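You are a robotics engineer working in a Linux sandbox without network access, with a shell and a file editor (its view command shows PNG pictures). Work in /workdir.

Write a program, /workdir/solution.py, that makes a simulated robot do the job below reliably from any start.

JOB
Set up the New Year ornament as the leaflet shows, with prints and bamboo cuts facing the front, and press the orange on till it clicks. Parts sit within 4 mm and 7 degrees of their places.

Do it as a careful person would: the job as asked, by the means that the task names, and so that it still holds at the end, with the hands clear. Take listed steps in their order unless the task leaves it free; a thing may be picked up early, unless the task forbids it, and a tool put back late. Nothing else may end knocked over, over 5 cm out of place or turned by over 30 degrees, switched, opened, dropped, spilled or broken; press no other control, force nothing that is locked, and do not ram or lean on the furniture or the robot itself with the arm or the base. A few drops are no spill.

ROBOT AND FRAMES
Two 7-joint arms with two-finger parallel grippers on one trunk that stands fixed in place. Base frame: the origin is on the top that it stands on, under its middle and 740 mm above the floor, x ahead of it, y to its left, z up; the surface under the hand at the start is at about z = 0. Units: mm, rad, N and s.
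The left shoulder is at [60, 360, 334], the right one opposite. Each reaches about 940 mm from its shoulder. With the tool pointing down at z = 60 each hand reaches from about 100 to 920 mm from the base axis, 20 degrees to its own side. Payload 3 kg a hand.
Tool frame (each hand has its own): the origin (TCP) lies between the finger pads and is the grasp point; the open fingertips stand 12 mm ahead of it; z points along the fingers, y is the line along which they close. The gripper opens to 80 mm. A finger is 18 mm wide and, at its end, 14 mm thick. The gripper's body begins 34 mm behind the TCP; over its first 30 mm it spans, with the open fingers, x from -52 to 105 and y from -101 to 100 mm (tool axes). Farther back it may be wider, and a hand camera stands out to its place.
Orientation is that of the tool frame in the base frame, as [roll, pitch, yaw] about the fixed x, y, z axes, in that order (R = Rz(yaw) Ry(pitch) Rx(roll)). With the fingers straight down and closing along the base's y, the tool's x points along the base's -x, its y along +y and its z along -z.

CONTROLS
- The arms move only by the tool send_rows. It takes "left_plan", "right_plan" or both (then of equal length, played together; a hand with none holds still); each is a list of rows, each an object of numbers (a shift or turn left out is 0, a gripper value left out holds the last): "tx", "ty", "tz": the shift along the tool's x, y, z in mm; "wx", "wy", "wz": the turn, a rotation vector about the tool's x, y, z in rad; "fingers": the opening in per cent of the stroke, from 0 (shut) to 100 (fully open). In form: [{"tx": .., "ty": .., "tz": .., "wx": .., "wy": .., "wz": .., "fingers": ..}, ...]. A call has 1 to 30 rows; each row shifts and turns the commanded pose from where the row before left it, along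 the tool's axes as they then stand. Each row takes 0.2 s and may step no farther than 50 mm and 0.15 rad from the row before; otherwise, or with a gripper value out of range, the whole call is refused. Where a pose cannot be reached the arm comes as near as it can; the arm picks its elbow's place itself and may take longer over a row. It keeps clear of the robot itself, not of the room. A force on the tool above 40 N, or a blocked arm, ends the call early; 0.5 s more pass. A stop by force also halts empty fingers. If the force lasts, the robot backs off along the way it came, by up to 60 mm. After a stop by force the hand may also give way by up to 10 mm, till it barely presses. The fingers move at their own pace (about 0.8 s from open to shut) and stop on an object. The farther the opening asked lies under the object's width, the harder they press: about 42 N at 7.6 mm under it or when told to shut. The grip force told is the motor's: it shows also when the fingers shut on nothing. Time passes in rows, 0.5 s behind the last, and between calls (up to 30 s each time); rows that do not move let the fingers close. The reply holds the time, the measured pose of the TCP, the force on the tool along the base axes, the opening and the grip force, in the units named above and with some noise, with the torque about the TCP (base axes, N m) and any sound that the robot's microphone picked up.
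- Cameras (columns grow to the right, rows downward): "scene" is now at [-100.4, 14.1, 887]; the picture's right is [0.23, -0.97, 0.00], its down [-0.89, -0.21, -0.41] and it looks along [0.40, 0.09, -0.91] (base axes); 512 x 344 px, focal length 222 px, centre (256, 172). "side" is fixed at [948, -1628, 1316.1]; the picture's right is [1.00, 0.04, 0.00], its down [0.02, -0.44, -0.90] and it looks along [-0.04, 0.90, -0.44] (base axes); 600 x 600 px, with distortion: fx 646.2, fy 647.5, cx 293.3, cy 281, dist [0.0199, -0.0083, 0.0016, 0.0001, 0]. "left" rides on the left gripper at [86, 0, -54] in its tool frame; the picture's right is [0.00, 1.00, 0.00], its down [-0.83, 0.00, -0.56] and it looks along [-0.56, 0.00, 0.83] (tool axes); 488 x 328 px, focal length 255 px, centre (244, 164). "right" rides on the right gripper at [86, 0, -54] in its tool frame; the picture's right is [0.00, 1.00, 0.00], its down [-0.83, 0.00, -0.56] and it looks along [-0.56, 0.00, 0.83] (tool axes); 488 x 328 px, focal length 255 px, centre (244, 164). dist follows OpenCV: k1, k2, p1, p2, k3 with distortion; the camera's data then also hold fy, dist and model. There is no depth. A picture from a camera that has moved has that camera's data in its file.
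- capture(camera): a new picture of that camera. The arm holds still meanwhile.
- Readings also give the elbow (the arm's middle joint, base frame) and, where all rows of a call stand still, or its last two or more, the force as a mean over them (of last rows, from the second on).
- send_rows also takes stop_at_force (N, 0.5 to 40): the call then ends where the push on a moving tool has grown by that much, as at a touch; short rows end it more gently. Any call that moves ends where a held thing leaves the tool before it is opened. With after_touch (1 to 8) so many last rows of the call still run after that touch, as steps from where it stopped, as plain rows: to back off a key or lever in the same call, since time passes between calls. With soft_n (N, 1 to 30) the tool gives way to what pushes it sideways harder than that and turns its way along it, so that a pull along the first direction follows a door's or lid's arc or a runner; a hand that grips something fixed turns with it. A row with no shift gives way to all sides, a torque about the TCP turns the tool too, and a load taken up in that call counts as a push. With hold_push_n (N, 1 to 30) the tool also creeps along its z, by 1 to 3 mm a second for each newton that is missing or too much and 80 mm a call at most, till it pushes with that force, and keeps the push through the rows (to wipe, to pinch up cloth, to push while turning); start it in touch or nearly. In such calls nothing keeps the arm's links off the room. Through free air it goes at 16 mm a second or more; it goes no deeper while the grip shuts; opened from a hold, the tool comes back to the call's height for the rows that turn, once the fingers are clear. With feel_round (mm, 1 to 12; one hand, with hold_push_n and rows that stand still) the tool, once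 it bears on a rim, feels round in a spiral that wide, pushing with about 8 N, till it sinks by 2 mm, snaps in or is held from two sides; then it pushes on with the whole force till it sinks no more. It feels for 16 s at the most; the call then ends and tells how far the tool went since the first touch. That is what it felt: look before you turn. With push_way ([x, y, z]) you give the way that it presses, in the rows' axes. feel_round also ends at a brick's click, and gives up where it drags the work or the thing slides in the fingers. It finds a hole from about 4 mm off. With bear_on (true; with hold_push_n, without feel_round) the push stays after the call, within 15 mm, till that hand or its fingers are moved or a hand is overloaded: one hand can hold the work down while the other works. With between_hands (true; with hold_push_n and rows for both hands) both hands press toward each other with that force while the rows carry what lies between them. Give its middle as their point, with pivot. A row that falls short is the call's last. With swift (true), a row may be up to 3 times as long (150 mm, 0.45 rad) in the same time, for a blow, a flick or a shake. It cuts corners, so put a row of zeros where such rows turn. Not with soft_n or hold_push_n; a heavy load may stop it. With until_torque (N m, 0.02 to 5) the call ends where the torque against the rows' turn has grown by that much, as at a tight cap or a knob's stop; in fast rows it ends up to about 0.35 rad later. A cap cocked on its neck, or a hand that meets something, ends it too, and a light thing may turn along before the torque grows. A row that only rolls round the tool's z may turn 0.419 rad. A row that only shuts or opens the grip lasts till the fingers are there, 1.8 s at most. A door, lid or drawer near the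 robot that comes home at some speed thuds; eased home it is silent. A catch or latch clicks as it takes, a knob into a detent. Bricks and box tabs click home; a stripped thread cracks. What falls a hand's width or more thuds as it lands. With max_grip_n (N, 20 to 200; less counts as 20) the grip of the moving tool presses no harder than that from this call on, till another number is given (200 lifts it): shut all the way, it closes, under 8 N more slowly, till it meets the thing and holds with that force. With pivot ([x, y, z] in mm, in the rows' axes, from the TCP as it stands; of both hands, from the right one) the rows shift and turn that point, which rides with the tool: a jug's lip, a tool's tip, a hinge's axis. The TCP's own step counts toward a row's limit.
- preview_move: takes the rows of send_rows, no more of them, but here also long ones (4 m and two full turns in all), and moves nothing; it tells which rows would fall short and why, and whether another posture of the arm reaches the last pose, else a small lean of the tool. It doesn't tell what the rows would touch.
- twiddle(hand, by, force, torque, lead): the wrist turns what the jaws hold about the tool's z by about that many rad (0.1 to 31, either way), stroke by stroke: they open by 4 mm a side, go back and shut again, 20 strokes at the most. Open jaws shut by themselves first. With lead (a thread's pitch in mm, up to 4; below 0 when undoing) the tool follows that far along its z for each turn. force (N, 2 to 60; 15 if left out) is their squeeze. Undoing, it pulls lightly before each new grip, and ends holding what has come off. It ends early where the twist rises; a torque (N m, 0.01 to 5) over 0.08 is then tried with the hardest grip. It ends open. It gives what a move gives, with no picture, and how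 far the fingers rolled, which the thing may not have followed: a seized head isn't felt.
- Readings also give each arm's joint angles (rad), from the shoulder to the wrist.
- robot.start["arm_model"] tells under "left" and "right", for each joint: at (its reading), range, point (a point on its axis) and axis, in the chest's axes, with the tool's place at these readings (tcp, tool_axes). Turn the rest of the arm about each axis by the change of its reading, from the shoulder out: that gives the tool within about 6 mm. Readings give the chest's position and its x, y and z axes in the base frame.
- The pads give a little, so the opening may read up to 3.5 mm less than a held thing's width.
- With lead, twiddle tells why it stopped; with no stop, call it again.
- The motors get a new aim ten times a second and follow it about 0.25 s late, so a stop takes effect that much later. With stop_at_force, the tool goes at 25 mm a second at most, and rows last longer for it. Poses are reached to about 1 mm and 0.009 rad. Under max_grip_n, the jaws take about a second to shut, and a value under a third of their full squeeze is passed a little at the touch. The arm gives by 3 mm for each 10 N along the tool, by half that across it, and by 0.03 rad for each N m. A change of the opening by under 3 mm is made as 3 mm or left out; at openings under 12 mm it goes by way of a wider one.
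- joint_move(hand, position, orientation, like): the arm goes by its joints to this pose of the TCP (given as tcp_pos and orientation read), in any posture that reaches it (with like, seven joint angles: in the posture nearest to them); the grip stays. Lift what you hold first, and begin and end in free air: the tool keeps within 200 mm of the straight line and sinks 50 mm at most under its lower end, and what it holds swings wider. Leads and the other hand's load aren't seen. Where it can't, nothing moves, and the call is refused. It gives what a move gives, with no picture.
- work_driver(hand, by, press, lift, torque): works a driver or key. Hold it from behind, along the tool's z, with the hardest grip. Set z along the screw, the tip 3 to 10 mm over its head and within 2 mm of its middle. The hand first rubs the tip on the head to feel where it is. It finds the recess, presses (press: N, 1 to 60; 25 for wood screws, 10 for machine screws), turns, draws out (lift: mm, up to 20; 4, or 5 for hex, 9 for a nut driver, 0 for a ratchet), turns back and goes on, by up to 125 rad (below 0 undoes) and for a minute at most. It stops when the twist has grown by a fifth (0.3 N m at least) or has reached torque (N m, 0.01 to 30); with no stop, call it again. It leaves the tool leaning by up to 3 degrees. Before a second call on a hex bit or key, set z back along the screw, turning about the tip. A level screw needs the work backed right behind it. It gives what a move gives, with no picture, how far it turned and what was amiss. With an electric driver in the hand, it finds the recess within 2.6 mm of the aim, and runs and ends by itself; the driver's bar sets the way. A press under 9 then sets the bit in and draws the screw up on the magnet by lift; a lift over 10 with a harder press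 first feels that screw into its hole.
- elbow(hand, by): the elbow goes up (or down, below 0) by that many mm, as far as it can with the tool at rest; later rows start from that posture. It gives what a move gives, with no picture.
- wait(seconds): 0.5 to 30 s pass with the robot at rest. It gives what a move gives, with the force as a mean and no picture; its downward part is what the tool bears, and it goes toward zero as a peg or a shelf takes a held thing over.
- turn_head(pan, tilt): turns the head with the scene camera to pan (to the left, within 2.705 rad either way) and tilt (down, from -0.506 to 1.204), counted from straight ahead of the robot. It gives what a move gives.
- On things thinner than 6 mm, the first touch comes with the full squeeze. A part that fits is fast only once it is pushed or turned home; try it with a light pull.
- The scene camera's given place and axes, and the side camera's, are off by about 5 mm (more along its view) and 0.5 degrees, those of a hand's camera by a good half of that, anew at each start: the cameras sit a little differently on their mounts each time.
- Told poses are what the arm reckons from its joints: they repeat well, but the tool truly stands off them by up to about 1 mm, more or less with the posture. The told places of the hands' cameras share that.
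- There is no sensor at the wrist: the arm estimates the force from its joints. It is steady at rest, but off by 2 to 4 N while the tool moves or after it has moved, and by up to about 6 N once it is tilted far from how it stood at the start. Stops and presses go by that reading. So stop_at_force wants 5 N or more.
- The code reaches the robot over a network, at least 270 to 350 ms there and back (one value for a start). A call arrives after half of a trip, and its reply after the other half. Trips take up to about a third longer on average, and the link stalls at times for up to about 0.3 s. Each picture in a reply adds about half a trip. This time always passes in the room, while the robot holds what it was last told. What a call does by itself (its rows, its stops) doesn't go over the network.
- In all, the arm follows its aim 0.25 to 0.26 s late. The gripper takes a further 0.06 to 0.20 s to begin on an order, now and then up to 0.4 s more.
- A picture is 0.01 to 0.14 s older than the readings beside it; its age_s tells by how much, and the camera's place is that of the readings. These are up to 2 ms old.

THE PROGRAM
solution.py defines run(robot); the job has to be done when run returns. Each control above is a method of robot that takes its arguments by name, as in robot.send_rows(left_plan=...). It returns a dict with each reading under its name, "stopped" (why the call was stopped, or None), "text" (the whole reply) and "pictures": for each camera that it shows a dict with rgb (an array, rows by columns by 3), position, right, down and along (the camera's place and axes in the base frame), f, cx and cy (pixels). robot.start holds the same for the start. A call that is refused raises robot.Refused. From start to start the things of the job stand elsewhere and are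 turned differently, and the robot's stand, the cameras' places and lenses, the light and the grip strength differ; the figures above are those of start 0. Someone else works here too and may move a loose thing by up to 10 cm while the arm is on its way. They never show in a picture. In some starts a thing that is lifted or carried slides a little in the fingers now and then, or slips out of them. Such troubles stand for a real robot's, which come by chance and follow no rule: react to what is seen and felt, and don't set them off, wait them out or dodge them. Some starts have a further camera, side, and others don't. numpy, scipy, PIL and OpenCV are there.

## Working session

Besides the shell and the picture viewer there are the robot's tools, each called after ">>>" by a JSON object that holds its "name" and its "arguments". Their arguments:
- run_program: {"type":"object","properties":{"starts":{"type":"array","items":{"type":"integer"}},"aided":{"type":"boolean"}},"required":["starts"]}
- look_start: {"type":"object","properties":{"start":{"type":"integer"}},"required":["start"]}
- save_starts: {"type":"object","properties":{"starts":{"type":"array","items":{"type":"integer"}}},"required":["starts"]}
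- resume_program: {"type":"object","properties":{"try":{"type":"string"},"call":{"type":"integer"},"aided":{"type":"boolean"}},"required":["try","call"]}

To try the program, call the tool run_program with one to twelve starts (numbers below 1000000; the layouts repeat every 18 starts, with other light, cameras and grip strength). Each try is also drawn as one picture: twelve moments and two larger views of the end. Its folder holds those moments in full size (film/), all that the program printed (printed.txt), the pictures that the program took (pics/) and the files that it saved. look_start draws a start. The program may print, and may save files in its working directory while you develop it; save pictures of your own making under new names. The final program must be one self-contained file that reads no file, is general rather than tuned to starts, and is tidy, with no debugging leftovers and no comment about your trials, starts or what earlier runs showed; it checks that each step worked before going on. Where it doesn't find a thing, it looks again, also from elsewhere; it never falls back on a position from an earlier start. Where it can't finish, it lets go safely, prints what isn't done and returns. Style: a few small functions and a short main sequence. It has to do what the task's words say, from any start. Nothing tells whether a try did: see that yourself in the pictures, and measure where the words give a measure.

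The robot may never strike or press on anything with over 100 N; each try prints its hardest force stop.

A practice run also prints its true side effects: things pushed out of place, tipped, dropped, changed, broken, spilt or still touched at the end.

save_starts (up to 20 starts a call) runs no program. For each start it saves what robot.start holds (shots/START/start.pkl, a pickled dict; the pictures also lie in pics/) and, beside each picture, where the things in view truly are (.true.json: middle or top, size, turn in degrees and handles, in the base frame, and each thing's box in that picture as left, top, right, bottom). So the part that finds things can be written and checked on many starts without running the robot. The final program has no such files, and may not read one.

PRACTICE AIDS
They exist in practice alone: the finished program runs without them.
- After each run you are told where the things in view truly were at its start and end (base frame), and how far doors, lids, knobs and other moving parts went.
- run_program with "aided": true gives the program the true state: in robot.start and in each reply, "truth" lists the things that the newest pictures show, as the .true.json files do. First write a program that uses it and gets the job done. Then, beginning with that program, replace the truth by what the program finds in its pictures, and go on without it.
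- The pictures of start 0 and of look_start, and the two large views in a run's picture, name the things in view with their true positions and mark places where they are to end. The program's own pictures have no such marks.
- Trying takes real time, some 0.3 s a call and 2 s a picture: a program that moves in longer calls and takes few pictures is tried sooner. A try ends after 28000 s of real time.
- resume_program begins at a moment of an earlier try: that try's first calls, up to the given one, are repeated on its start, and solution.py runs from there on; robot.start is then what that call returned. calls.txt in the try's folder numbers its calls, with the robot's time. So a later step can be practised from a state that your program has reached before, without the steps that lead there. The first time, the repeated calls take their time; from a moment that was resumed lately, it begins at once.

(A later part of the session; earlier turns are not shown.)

View /workdir/pics/a.png

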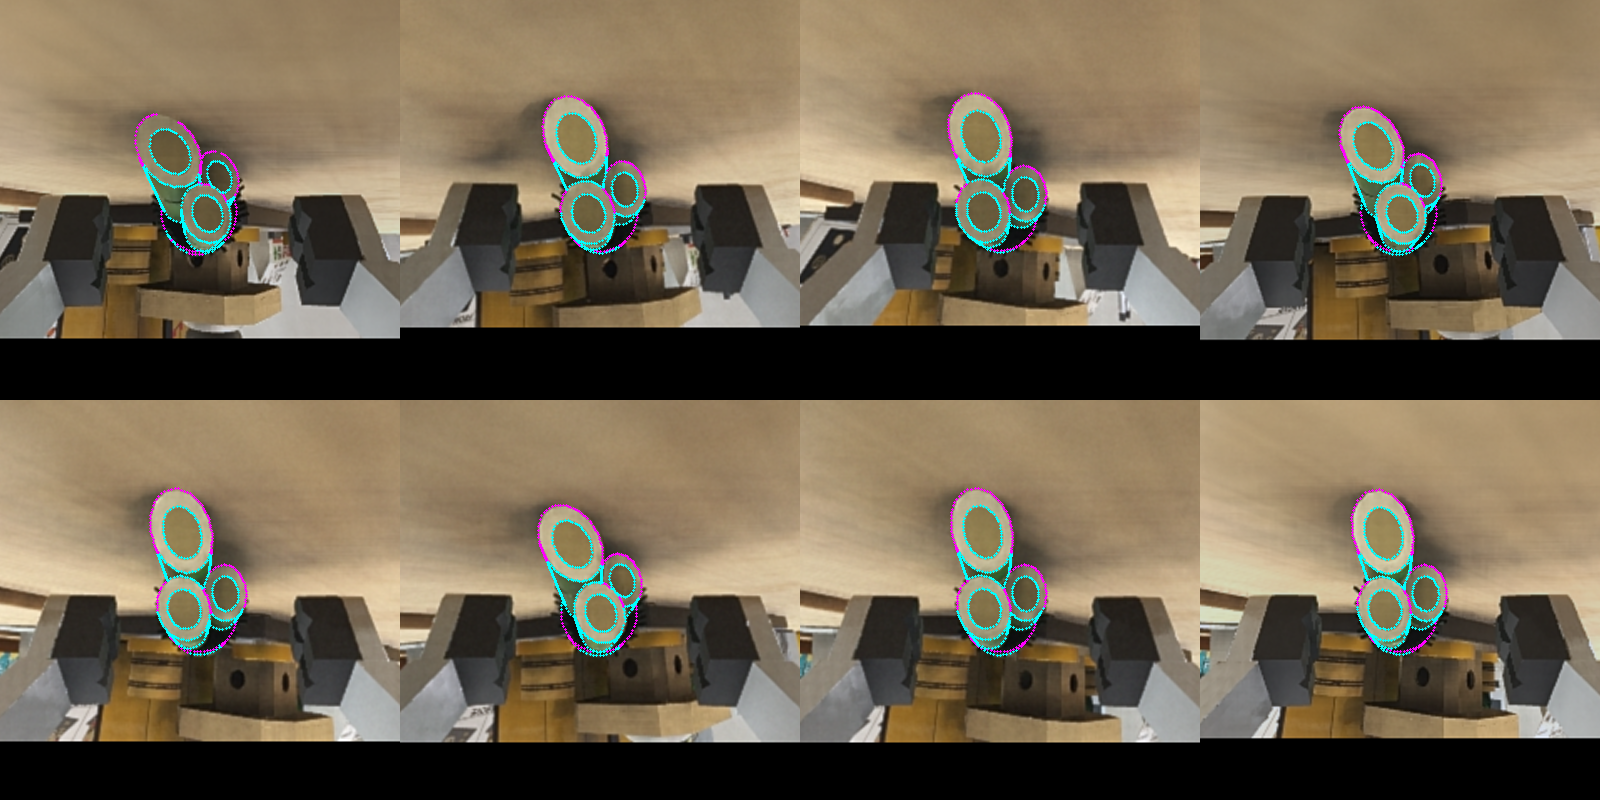

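```bash
cd /workdir && wc -l src/* && cat src/j_main.py
```

```text
  102 src/a_base.py
  124 src/b_shape.py
  180 src/c_parts.py
  235 src/d_vision.py
  102 src/e_arm.py
  289 src/f_motion.py
  316 src/g_find.py
  151 src/h_grasp.py
  224 src/i_job.py
  215 src/j_main.py
 1938 total
# ---------------------------------------------------------------- the job

def leaflet_steps(things):
    """The seats, in the order of the leaflet."""
    def the(kind, number=0):
        return [thing for thing in things if thing.kind is kind][number]
    board = the(BOARD)
    return [Seat(the(FOOT), board, flat(0, 0, 14), 7), Seat(the(SCREEN), board, flat(0, 70, 14), 18),
            Seat(the(TRAY), the(FOOT), flat(0, 0, 36.7), 7.5),
            Seat(the(LARGE), the(TRAY), flat(0, -5, 11), 11), Seat(the(FAN), the(TRAY), flat(0, 38, 11), 18),
            Seat(the(SMALL), the(LARGE), flat(0, 0, 25.7), 8),
            Seat(the(FRUIT), the(SMALL), flat(0, 0, 21.2), 8),
            Seat(the(TUB), board, flat(-100, 18, 14), 8), Seat(the(TUB, 1), board, flat(100, 18, 14), 8),
            Seat(the(BAMBOO), the(TUB), flat(0, 0, 5), 29), Seat(the(BAMBOO, 1), the(TUB, 1), flat(0, 0, 5), 29),
            Seat(the(BARREL), board, flat(80, -50, 14), 8), Seat(the(PLAQUE), board, flat(-80, -52, 14), 12)]


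def loose_parts(cell):
    """The parts that stand on the bare table."""
    return [thing for thing in cell.things if not thing.parent and thing.kind not in (BOARD, HOLDER, LEAFLET)]


def slot_seat(cell, thing):
    return Seat(thing, cell.holder, SLOTS[thing.kind], 20)


def lay_down(cell, arm):
    """Sets the held part on a free spot, as upright as the hand can. What cannot stand goes back in its slot."""
    thing, spots = arm.load, free_spots(cell)
    if thing.kind in (SCREEN, FAN):
        return put(cell, arm, slot_seat(cell, thing))
    tilt, drop = grid(range(-120, 121, 5), (0, 9, 18)).T
    rests = flat(z=drop) @ thing.kind.resting(spin(thing.T[1, :3], tilt * DEG))
    for rest, poses in itertools.product(rests[np.argsort(abs(tilt) + drop * 20 / (20 + abs(tilt)))], spots):
        costs = [ways_to_place(cell, arm, T[None]).cost.min() + DICE.uniform(0, 2) for T in poses @ rest]
        if min(costs) < np.inf:
            return set_down(cell, arm, poses[np.argmin(costs)] @ rest)
    raise NoWay(f'there is no free spot for the {thing.name}')


def persist(cell, step, *arguments, tries=10):
    """Does a step. After a mishap the hands rise, lost things are looked for, and it is tried in another way."""
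    for attempt in range(tries):
        try:
            for arm in cell.arms:
                arm.whim = DICE.normal(0, min(attempt, 3) / 4, 7) * [0.3, 1, 0.3, 1, 1, 1, 1]
                if attempt:
                    cell.rise(arm)
            for thing in cell.things:
                if thing.lost:
                    find_again(cell, thing)
            return step(cell, *arguments)
        except Trouble as trouble:
            LOG('TROUBLE %s' % trouble, cell, None, None)
            if attempt == tries - 1:
                raise
            print(f'Trying again, as {trouble}.')


def move(cell, pick, seat):
    take(cell, pick)
    put(cell, pick.arm, seat)


def set_aside(cell, thing):
    """Picks a loose part up and stands it on a free spot. Where the hands have no room for it, a neighbour goes."""
    pick = Pick(cell, thing)
    if pick.cost == np.inf:
        return clear_around(cell, thing.world(), thing)
    take(cell, pick)
    lay_down(cell, pick.arm)


def restand(cell, thing, pick):
    """Stands a part where it can be taken in a way that also suits its seat."""
    spot = stopover(cell, thing, pick.taking, pick.leaving)
    LOG('aside to %s' % spot[:2, 3], cell, thing, [])
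    pick = Pick(cell, thing, spot)
    take(cell, pick)
    set_down(cell, pick.arm, spot)


def clear_around(cell, T, thing):
    """Sets aside the loose part that stands nearest to a pose, save this one."""
    near = [part for part in loose_parts(cell) if part is not thing and apart(part.T, T)[0] < 220]
    for part in sorted(near, key=lambda part: apart(part.T, T)[0] * DICE.uniform(0.8, 1.2)):
        if Pick(cell, part).cost < np.inf:
            return set_aside(cell, part)
    raise NoWay(f'no hand has room for the {thing.name}')


def choose(cell, seat):
    """The best pick for a seat. Of two parts that are alike, the handier becomes the seat's."""
    thing = seat.thing
    parts = [thing] if thing.parent else [part for part in loose_parts(cell) if part.kind is thing.kind]
    for part in parts:
        if part.kind in (BAMBOO, BARREL, PLAQUE) and not part.parent:
            study(cell, part)
    pick = min([Pick(cell, part, seat.goal()) for part in parts], key=lambda p: (p.cost, p.taking.cost.min()))
    thing.T, pick.thing.T, pick.thing = pick.thing.T, thing.T, thing
    return pick


def set_up(cell, seat):
    """Brings a part to its seat. Where no one grasp will do well, it or a neighbour is first stood elsewhere."""
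    thing = seat.thing
    if thing.parent is seat.base and seat.taken():
        return seat.accept()
    for arm in cell.arms:
        if arm.load is thing and seat.tries < 2:
            seat.tries += 1
            return put(cell, arm, seat)
        if arm.load:
            lay_down(cell, arm)
    seat.tries = 0
    for turn in range(1, 11):
        detour = np.inf if thing.kind in SLOTS else 14 * turn
        if down := [part for part in loose_parts(cell) if not part.standing() and part.kind not in (SCREEN, FAN)]:
            set_aside(cell, down[0])
        elif (pick := choose(cell, seat)).cost < pick.taking.cost.min() + pick.leaving.cost.min() + detour:
            return move(cell, pick, seat)
        elif pick.leaving.cost.min() == np.inf:
            clear_around(cell, seat.goal(), thing)
        elif pick.taking.cost.min() == np.inf or thing.parent is cell.holder:
            clear_around(cell, thing.world(), thing)
        elif thing.kind in (SCREEN, FAN):
            move(cell, Pick(cell, thing, slot_seat(cell, thing).goal()), slot_seat(cell, thing))
        else:
            restand(cell, thing, pick)
    raise NoWay(f'no hand has room for the {thing.name}')


def cramped(cell, T, needed):
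    """Whether the hands would have too few ways to set some part, were the board at this pose."""
    trial = copy.copy(cell)
    trial.things = [Thing(thing.kind, T if thing is cell.board else thing.world()) for thing in cell.things]
    seats = leaflet_steps(trial.things)
    for seat in seats:
        seat.thing.attach(seat.base, seat.goal())
    for seat in reversed(seats):
        trial.things.remove(seat.thing)
        if np.isfinite(ways_to_leave(trial, seat.thing, seat.goal()).cost).sum() < needed:
            return True
    return False


def board_shifts(cell):
    """Poses to which the board can be slid, the nearest first, each with the loose parts that are in the way."""
    board, share, options = cell.board, np.linspace(0, 1, 8), []
    rim = balls(4, np.linspace(BOARD_CORNERS, np.roll(BOARD_CORNERS, 1, 0), 16).reshape(-1, 3))
    for distance, heading, turn in grid((25, 44, 80, 110, 140), range(0, 360, 30), (0, -12, 12, -25, 25)):
        way = flat(*np.outer(spin(Z, heading * DEG) @ X * distance, share)) @ board.T @ flat(yaw=share * turn * DEG)
        swept = carried(way, rim)
        met = [thing for thing in cell.things if thing is not board and nears(swept, thing.blocks())]
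        if set(met) <= set(loose_parts(cell)) and not nears(swept, cell.body) and on_table(cell.table, swept[-1]).all():
            options.append((distance + abs(turn) / 2 + 20 * len(met), way[-1], met))
    return [option[1:] for option in sorted(options, key=lambda option: option[0])]


def nears(swept, blocks):
    """Whether moving balls come too near to the blocks, and nearer than they were at first."""
    room = clearance(swept, blocks, -np.inf)
    return room.min() < min(8, room[0])


def slide_board(cell, pick, T):
    """Slides the empty board by its boss."""
    arm, board = pick.arm, cell.board
    seize(cell, pick, 60)
    board.lost = True
    cell.slide(arm, T @ inv(board.T) @ arm.aim, step=6, stop_at_force=25)
    LOG('shift from %s %.0f to %s %.0f force %s' % (board.T[:2, 3], yaw_of(board.T) / DEG, T[:2, 3], yaw_of(T) / DEG, arm.force), cell, None, None)
    board.T = T
    cell.grip(arm, pick.opening)
    cell.rise(arm)


def make_room(cell):
    """Where the board stands so that the hands could not fill it, slides it by as little as will do."""
    if not cramped(cell, cell.board.T, 3):
        return
    for T, met in board_shifts(cell):
        if not cramped(cell, T, 5) and (pick := Pick(cell, cell.board, T)).cost < np.inf:
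            if not met:
                return slide_board(cell, pick, T)
            set_aside(cell, met[0])
            return make_room(cell)


def withdraw(cell):
    """Empties the hands and parks them."""
    for arm in cell.arms:
        if arm.load:
            lay_down(cell, arm)
    for arm in cell.arms:
        cell.make_way(arm)


def run(robot):
    cell, to_do = Cell(robot), None
    try:
        persist(cell, survey, tries=3)
        to_do = leaflet_steps(cell.things)
        persist(cell, make_room, tries=5)
        while to_do:
            persist(cell, set_up, to_do[0])
            to_do.pop(0)
    except Trouble as trouble:
        print(f'Not done, as {trouble}:', ', '.join(seat.thing.name for seat in to_do) if to_do else 'all parts')
    for thing in cell.things:
        thing.lost = False
    try:
        persist(cell, withdraw, tries=4)
    except Trouble as trouble:
        print(f'The hands are not parked, as {trouble}.')
```

```bash
cd /workdir && cat src/i_job.py
```

```text
# ---------------------------------------------------------------- taking and setting a part

GRIP, TOUCH, BUMP = 25, 7, 12  # N
FAST, SLID = np.array([[0.3, 0.4, 0.3, DEG, 0.3 * DEG, DEG], [4, 0.4, 4, DEG, 5 * DEG, DEG]])  # play in the fingers
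NUDGES = [(0, 0), (0, 0), (1.3, 0.4), (-1.3, -0.4), (-0.4, 1.3), (0.4, -1.3), (2.6, 0), (-2.6, 0)]


class Seat:
    """A part's place on its base; `depth` is how far it sinks into or onto what holds it there."""

    def __init__(self, thing, base, place, depth):
        self.thing, self.base, self.place, self.depth, self.tries = thing, base, place, depth, 0

    def goal(self):
        front = self.base if self.base.kind.period else self.base.chain()[0]
        return flat(*self.base.world()[:3, 3], yaw_of(front.world())) @ self.place

    def miss(self):
        """How far the part is beside and above its place, and by how many degrees it is tilted and turned."""
        T, period = inv(self.goal()) @ self.thing.world(), self.thing.kind.period * DEG
        turn = abs((yaw_of(T) + period / 2) % period - period / 2) if period else 0
        return np.array([norm(T[:2, 3]), T[2, 3], np.arccos(min(T[2, 2], 1)) / DEG, turn / DEG])

    def taken(self):
        return (abs(self.miss()) < (3, 2.5, 5.5, 5)).all()

    def accept(self):
        """Takes the part as resting on its base, whatever height and slight tilt the pictures gave."""
        T = self.thing.world()
        axes = T[:3, :3] if self.thing.kind in SLOTS else spin(Z, yaw_of(T))
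        self.thing.attach(self.thing.parent, frame(axes, [*T[:2, 3], self.goal()[2, 3]]))


def seize(cell, pick, force):
    """Brings the hand down to a thing, as its camera guides it, and shuts the fingers."""
    arm, thing, shots = pick.arm, pick.thing, []
    if pick.cost == np.inf:
        raise NoWay(f'no hand has room to take the {thing.name}')
    cell.make_way(arm)
    cell.travel(arm, pick.q)
    cell.grip(arm, pick.opening)
    above = apply(thing.world(), thing.shape.corners)[:, 2].max() + 25 - (thing.world() @ pick.hold)[2, 3]
    play = leeway(1, 1, 0.5, 0.5) if thing.parent else leeway(2, 3, 0.7, 0.1) if thing.standing() else leeway(2, 8, tilt=2)
    for height in (above, 0, None):
        shots += cell.shoot(arm)
        fit(shots, [thing], cell.things, {thing: play})
        LOG('take', cell, thing, shots[-1:])
        faint = height is None or thing.kind is PLAQUE or arm.dazzled() and thing.kind in (LARGE, SMALL)
        if seen(cell, shots[-1:], thing) < (-0.1 if faint else 0.3):
            raise Lost(thing)
        if thing.parent and shifted(cell, shots, thing.chain()[0]):
            raise Lost(thing)
        if height is not None:
            cell.reach(arm, flat(z=height) @ thing.world() @ pick.hold, suspect=thing, stop_at_force=BUMP)
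    cell.grip(arm, 0, max_grip_n=force)
    LOG('gripped %s %.1f of %.1f pitch %.0f cost %.0f' % (arm.side, arm.width, pick.width, np.arcsin(pick.hold[2, 0]) / DEG, pick.cost), cell, thing, [])
    if not max(pick.width - 4.5, 0.35 * pick.width) < arm.width < pick.width + 3:
        cell.grip(arm, pick.opening)
        raise Lost(thing)


def along_pads(T):
    """What the shut fingers allow of a move in the tool's frame: they centre a part and square it up."""
    shift, turn = twist(T).reshape(2, 3)
    return pose(shift * (X + Z), turn * Y)


def draw_out(cell, arm):
    """Slides the held part, just off the ground, from under whatever would be in the way of lifting it."""
    spheres = np.vstack([carried(arm.load.world(), balls(0, arm.load.shape.dots[:300])),
                         carried(arm.tool, HAND_BODY), finger_balls(arm.tool, arm.width)])
    distance, heading = grid((0, 12, 24, 36, 50, 70), range(0, 360, 20)).T
    share, height = np.r_[0.2, 0.4, 0.6, 0.8, [1] * 16], np.r_[[2] * 4, np.arange(2, 80, 5)]
    ways = flat(np.outer(distance * np.cos(heading * DEG), share), np.outer(distance * np.sin(heading * DEG), share), height)
    pinch = np.maximum(2 - clearance(carried(ways, spheres), cell.blocks(), -np.inf, 2), 0).sum(1)
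    LOG('draw out %.0f, pinch %.1f -> %.1f' % (distance[np.argmin(pinch + distance / 15)], pinch[0], pinch[np.argmin(pinch + distance / 15)]), cell, None, None)
    cell.reach(arm, flat(z=2) @ arm.aim)
    cell.slide(arm, ways[np.argmin(pinch + distance / 15), 4] @ flat(z=-2) @ arm.aim, step=4, stop_at_force=TOUCH)


def take(cell, pick):
    """Picks a part up."""
    arm, thing = pick.arm, pick.thing
    seize(cell, pick, GRIP)
    lying = not thing.standing()
    thing.T = along_pads(inv(arm.tool) @ thing.world() @ pick.hold) @ inv(pick.hold)
    thing.parent, arm.slip.T, arm.load, arm.span = arm.slip, np.eye(4), thing, pick.width
    if lying:
        draw_out(cell, arm)
    cell.rise(arm)


def slides(cell, shots, arm):
    """Guesses at how the load may have slid in the fingers. Some parts can roll, and no tilt shows on the orange."""
    thing, up = arm.load, arm.tool[2, :3] * (X + Z)
    tips, rolls = (0.1 if thing.kind is FRUIT else 1), (1 if thing.kind in (TRAY, BAMBOO) else 0.01)
    across, down, tilt, roll = grid(range(-8, 9), range(-3, 15), (-3, 0, 3), (-12, 0, 12)).T
    moves = frame(spin(Y, tilt * tips * DEG), np.outer(across, np.cross(Y, up)) - np.outer(down, up))
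    poses = moves @ thing.T @ flat(yaw=roll * rolls * DEG)
    scores = sum(shot.edge_match(thing, cell.things, arm.slip.world() @ poses) for shot in shots)
    loose = {arm.slip: SLID * [1, 1, 1, 1, tips, 1], thing: leeway(0.01, 5 * rolls, tilt=0.01)}
    return [(T, loose) for T in (thing.T, *peaks(poses, scores, 3, 3, np.pi))]


def watch(cell, arms, seat):
    """Measures the held part against its base."""
    shots, thing, slip = cell.shoot(*arms), seat.thing, arms[0].slip
    slip.T = np.eye(4)
    best_fit(cell, shots, thing, seat.base, [(thing.T, {slip: FAST}), *slides(cell, shots, arms[0])])
    thing.T, slip.T = along_pads(slip.T) @ thing.T, slip.T @ inv(along_pads(slip.T))
    LOG('watch', cell, thing, shots, seat)
    return shots


def steer(arm, goal):
    """The tool pose that takes the load to the goal. A slight turn is left out, as it would be less exact."""
    now = arm.load.world()
    if apart(now, goal)[1] * max(arm.load.shape.radius, 50) < 0.7:
        return frame(arm.aim[:3, :3], arm.tool[:3, 3] + goal[:3, 3] - now[:3, 3])
    return arm.reckoned(goal @ inv(now) @ arm.stance.T)


def bring_watcher(cell, arm, seat):
    """Puts the other hand where it sees the part go in. Gives the arms whose cameras are of use."""
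    thing, goal = seat.thing, seat.goal()
    lower = arm.postures(goal @ inv(thing.T))
    lower = arm.rough_balls(lower[np.nan_to_num(norm(lower - arm.q), nan=np.inf).argmin()])
    others = np.vstack([arm.rough_balls(arm.q), np.nan_to_num(lower)])
    own = unit((arm.tool @ arm.mount.T - arm.tool)[:3, 3] * [1, 1, 0])
    front = goal[:3, 1] * (2 if thing.kind in (BAMBOO, BARREL, *SLOTS) else 0.5)
    watcher = cell.aim_camera([cell.other(arm)], goal[:3, 3] + (seat.depth + 8) * Z, (200, 240, 280, 340), (40, 50, 60),
                              lambda towards: towards @ front + 3 * (towards @ own) ** 2, seat.base.chain(), others)
    return [arm, watcher] if watcher else [arm]


def hover(cell, arm, seat):
    """Carries the part to above its place. Gives the arms that watch it, and the opening to let go with."""
    cell.make_way(arm)
    cell.travel(arm, plan_place(cell, arm, seat.goal())[0])
    shots = watch(cell, [arm], seat)
    if shifted(cell, shots, seat.base.chain()[0]):
        raise Lost(seat.base.chain()[0])
    q, opening = plan_place(cell, arm, seat.goal())
    cell.travel(arm, q)
    return bring_watcher(cell, arm, seat), opening


def line_up(cell, arms, seat, height):
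    """Brings the part exactly over its place, so much above what will take it."""
    for _ in range(3):
        cell.reach(arms[0], steer(arms[0], flat(z=seat.depth + height) @ seat.goal()), stop_at_force=BUMP)
        watch(cell, arms, seat)
        if (abs(seat.miss() - [0, seat.depth + height, 0, 0]) < np.array([1.3, 2, 1.5, 1.5]) * height / 4).all():
            return


def press(cell, arm):
    """Pushes down ever harder till it clicks. Gives whether it did."""
    for push in (20, 30, 30):
        if 'snap' not in cell.heard and 'click' not in cell.heard:
            cell.call('send_rows', **{f'{arm.side}_plan': [{}] * 12}, hold_push_n=push, max_grip_n=1.4 * push,
                      push_way=(-arm.tool[2, :3]).tolist())
            arm.aim = arm.tool
            LOG('pressed %s %s z %.1f' % (arm.force, cell.heard, arm.tool[2, 3]), cell, None, None)
    return 'snap' in cell.heard or 'click' in cell.heard


def insert(cell, arms, seat):
    """Lets the part sink into its place. Where it meets a rim, it is lifted and tried again a little aside."""
    arm = arms[0]
    line_up(cell, arms, seat, 20)
    for nudge in NUDGES:
        line_up(cell, arms, seat, 4)
        tool, cell.heard = steer(arm, seat.goal() @ flat(*nudge, 0.5)), ''
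        cell.reach(arm, flat(z=seat.depth + 2.5) @ tool)
        stopped = cell.slide(arm, tool, step=1.3, stop_at_force=TOUCH)
        LOG('inserted %s %s' % (bool(stopped), arm.force), cell, seat.thing, [])
        watch(cell, arms, seat)
        if seat.thing.kind is not FRUIT and seat.taken():
            return
        if seat.thing.kind is FRUIT and seat.miss()[1] < 4.5 and press(cell, arm):
            return seat.thing.attach(arm.slip, seat.goal())
        cell.reach(arm, flat(z=max(seat.depth + 4 - seat.miss()[1], 3)) @ arm.aim, step=5)
    raise Trouble(f'the {seat.thing.name} does not go into its place')


def verify(cell, arms, seat):
    """Checks that a part stays in its place once it is let go. Only the barrel's front tells how it is turned."""
    shots, thing = cell.shoot(*arms), seat.thing
    sure = measure(cell, shots, thing) > 0.5
    if sure and thing.kind is BARREL:
        if shots := from_front(shots, thing) or from_front(front_view(cell, thing), thing):
            sure = measure(cell, shots, thing) > 0.5 and settle(shots, thing, cell.things) > 0.5
    LOG('verify', cell, thing, shots, seat)
    if not (sure and seat.taken()):
        raise Lost(thing)
    seat.accept()


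def put(cell, arm, seat):
    """Sets the held part in its place and lets go."""
    arms, opening = hover(cell, arm, seat)
    insert(cell, arms, seat)
    seat.thing.attach(seat.base)
    arm.load = None
    cell.grip(arm, opening)
    cell.rise(arm)
    verify(cell, arms, seat)


def set_down(cell, arm, T):
    """Lowers the held part onto the table, lets go, and looks where it has come to rest."""
    thing = arm.load
    cell.make_way(arm)
    q, opening = plan_place(cell, arm, T)
    cell.travel(arm, q)
    LOG('set down at %s tilt %.0f' % (T[:3, 3], np.arccos(T[2, 2]) / DEG), cell, thing, [])
    cell.reach(arm, flat(z=24) @ T @ inv(thing.T), stop_at_force=BUMP)
    cell.slide(arm, flat(z=-2) @ T @ inv(thing.T), step=1.3, stop_at_force=TOUCH)
    thing.attach(None)
    arm.load, thing.lost = None, True
    cell.grip(arm, opening)
    cell.rise(arm)
    find_again(cell, thing)
```

```bash
cd /workdir && cat src/h_grasp.py
```

```text
# ---------------------------------------------------------------- choosing a grasp

DOWN = np.diag([-1.0, 1.0, -1.0, 1.0])
SPARE_TO_TAKE, SPARE_TO_LEAVE = (9, 14, 22), (7, 11)  # by how much the jaws may stand wider than the part
HEIGHTS = flat(z=np.array([0, 7, 15, 25, 40, 60, 90, 130])[:, None])
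SIGHT = balls(2, np.linspace((80, 0, -49), (30, 0, -12), 14))  # from a hand's camera towards its fingers


@functools.cache
def grasps(kind, lying):
    """Tool poses in a thing's frame, widths, dislikes, and families: grasps that only its symmetry tells apart.

    A thing that lies may have to be taken with the very tips, and so that the hand can set it upright."""
    rows = [(flat(*point, heading * DEG) @ pose(turn=(0, pitch * DEG, 0)) @ DOWN @ flat(z=-back), width,
             dislike + back / 3 + lying * max(abs(pitch - 10) - 40, 0) / 2,
             (k, pitch, back, heading % kind.period if kind.period else 0))
            for k, (point, width, headings, dislike) in enumerate(kind.holds)
            for heading in headings for pitch in range(-170, 190, 10) for back in range(0, 1 + 16 * lying, 4)]
    holds, widths, dislikes, families = map(np.array, zip(*rows))
    return holds, widths, dislikes, np.unique(families, axis=0, return_inverse=True)[1].ravel()


def hand_room(tools, widths, spares, blocks):
    """For each tool pose the opening that leaves the most room on the way down to it, and that room."""
    openings = np.clip(np.add.outer(spares, widths), 14, 80)
    rooms = np.tile(clearance(carried(HEIGHTS @ tools, HAND_BODY), blocks, far=12).min(0), (len(spares), 1))
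    free = rooms[0] > -2
    for room, opening in zip(rooms, openings if free.any() else ()):
        fingers = finger_balls(HEIGHTS @ tools[free], opening[free])
        room[free] = np.minimum(room[free], clearance(fingers, blocks, far=12).min(0))
    best = (rooms + openings / 100).argmax(0), np.arange(len(tools))
    return openings[best], rooms[best]


def swing_cost(a, b):
    """The dislike for carrying a part between two postures."""
    return 0.3 * dot((a - b) * JOINT_WEIGHTS, (a - b) * JOINT_WEIGHTS)


def postures_over(cell, arm, tools, lift, slack):
    """For each tool pose the best posture in free air from which to go straight down to it, and its cost."""
    height = np.maximum(headroom(cell, tools, arm.rough_hand()), lift)
    Q = arm.postures(flat(z=np.minimum([0 * height, height, height + 30 * (not slack)], 500)) @ tools)
    cost = arm.strain(Q).max(0) + norm(Q[2] - Q[0]) / 2 + bool(arm.load) * swing_cost(arm.q, Q[1])
    cost = np.nan_to_num(cost, nan=np.inf)
    few = np.argsort(cost, 1)[:, slice(30) if slack else slice(0, 21, 3)]
    Q, cost = np.nan_to_num(np.take_along_axis(Q[:2], few[None, ..., None], 2)), np.take_along_axis(cost, few, 1)
    low, parked = arm.rough_balls(Q[0]), cell.other(arm).rough_balls(PARKED)
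    room = np.minimum.reduce([clearance(low[..., 5:16, :], cell.blocks(), 40) - 10, cell.robot_room(low, parked),
                              cell.room(arm, Q[1], parked)])
    cost = np.where(room > -3 * slack, cost + 3 * np.exp(-np.maximum(room, -9) / 10) + arm.balking(Q[0]), np.inf)
    best = np.arange(len(tools)), cost.argmin(1)
    return Q[1][best], cost[best]


class Approaches:
    """Ways for the hands to come down to each of some tool poses, with their openings, postures and costs.

    They come from at least `lift` higher up; `slack` eases the margins."""

    def __init__(self, cell, arms, tools, widths, spares, blocks, lift=0, slack=0):
        tilt = np.arccos(np.clip(-tools[:, 2, 2], -1, 1))
        steep, room, self.opening = tilt < 65 * DEG, np.full(len(tools), -np.inf), np.zeros(len(tools))
        if steep.any():
            self.opening[steep], room[steep] = hand_room(tools[steep], widths[steep], spares, blocks)
        free = room > 0.8 - slack
        self.q, self.cost = np.zeros((len(arms), len(tools), 7)), np.full((len(arms), len(tools)), np.inf)
        for k, arm in enumerate(arms if free.any() else ()):
            self.q[k, free], cost = postures_over(cell, arm, tools[free], lift, slack)
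            blind = clearance(carried(HEIGHTS[1] @ tools[free], SIGHT), blocks) < 0
            cost += 4 * blind + 6 * arm.dazzled()
            self.cost[k, free] = cost + 8 * np.exp(-room[free] / 3) + 2 * tilt[free] ** 2


def blocks_with(cell, thing, T):
    """What is in the way once the thing stands at this pose."""
    return cell.blocks([thing]) + Thing(thing.kind, T).blocks()


def ways_to_take(cell, thing):
    holds, widths, *_ = grasps(thing.kind, not thing.standing())
    return Approaches(cell, cell.arms, thing.world() @ holds, widths, SPARE_TO_TAKE, cell.blocks())


def ways_to_leave(cell, thing, goal):
    holds, widths, *_ = grasps(thing.kind, not thing.standing())
    lift = headroom(cell, goal[None], bulk(thing)) * (thing.kind is not BOARD)
    return Approaches(cell, cell.arms, goal @ holds, widths, SPARE_TO_LEAVE, blocks_with(cell, thing, goal), lift)


class Pick:
    """The best grasp that serves both to take a thing and to set it at a goal; its cost is infinite if none does."""

    def __init__(self, cell, thing, goal=None):
        holds, widths, dislikes, family = grasps(thing.kind, not thing.standing())
        self.thing, self.taking = thing, ways_to_take(cell, thing)
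        costs = self.taking.cost + dislikes
        if goal is not None:
            leaving = self.leaving = ways_to_leave(cell, thing, goal)
            for a, k in np.argwhere(costs < np.inf):
                alike = a, family == family[k]
                costs[a, k] += (leaving.cost[alike] + swing_cost(self.taking.q[a, k], leaving.q[alike])).min()
        a, k = np.unravel_index(costs.argmin(), costs.shape)
        self.arm, self.q, self.cost = cell.arms[a], self.taking.q[a, k], costs[a, k]
        self.hold, self.width, self.opening = holds[k], widths[k], self.taking.opening[k]


def ways_to_place(cell, arm, poses):
    """Ways to set the held thing at each of these poses, which differ only in where it faces."""
    return Approaches(cell, [arm], poses @ inv(arm.load.T), np.full(len(poses), arm.span), SPARE_TO_LEAVE,
                      blocks_with(cell, arm.load, poses[0]), slack=1.5)


def plan_place(cell, arm, goal):
    """The posture over the goal and the opening to let go with. A thing that is alike all round is turned to suit."""
    thing = arm.load
    turns = flat(yaw=np.arange(0, 360, thing.kind.period or 10) * DEG)
    ways = ways_to_place(cell, arm, goal @ turns)
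    cost = ways.cost[0]
    if cost.min() == np.inf:
        raise NoWay(f'the hand has no room to set the {thing.name} there')
    thing.T = thing.T @ inv(turns[cost.argmin()])
    return ways.q[0, cost.argmin()], ways.opening[cost.argmin()]


def free_spots(cell):
    """Roomy spots on the table, the best first, each as poses that face all ways."""
    spots = grid(range(200, 601, 40), range(-520, 521, 40), [0])
    room = clearance(balls(0, spots + 12 * Z)[:, None], cell.blocks() + cell.body, -np.inf, 130)
    worth, fit_for_use = room - norm(spots - [380, 0, 0]) / 12, (room > 65) & on_table(cell.table + [0, 0, 70], spots)
    spots = peaks(flat(*spots[fit_for_use].T), worth[fit_for_use], 14, 90, np.pi)
    return spots[:, None] @ flat(yaw=np.arange(0, 360, 30) * DEG)


def stopover(cell, thing, *ways):
    """A pose on a free spot where the thing can be handled with a good grasp of each of these ways."""
    (holds, widths, *_), options = grasps(thing.kind, not thing.standing()), []
    for poses in free_spots(cell):
        cost = 0
        for way in ways:
            good = np.argsort(way.cost.min(0) + 99 * (holds[:, 2, 2] > -np.cos(65 * DEG)))[:16]
            there = Approaches(cell, cell.arms, (poses[:, None] @ holds[good]).reshape(-1, 4, 4),
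                               np.tile(widths[good], len(poses)), SPARE_TO_TAKE, cell.blocks([thing]))
            costs = there.cost.reshape(2, len(poses), -1) + way.cost[:, None, good]
            cost = cost + (costs.min((0, 2)) if thing.kind.period else np.full(len(poses), costs.min()))
        options += [(cost.min(), poses[cost.argmin()])] * int(cost.min() < np.inf)
        if len(options) == 3:
            break
    if not options:
        raise NoWay(f'there is no free spot for the {thing.name}')
    return min(options, key=lambda option: option[0])[1]
```

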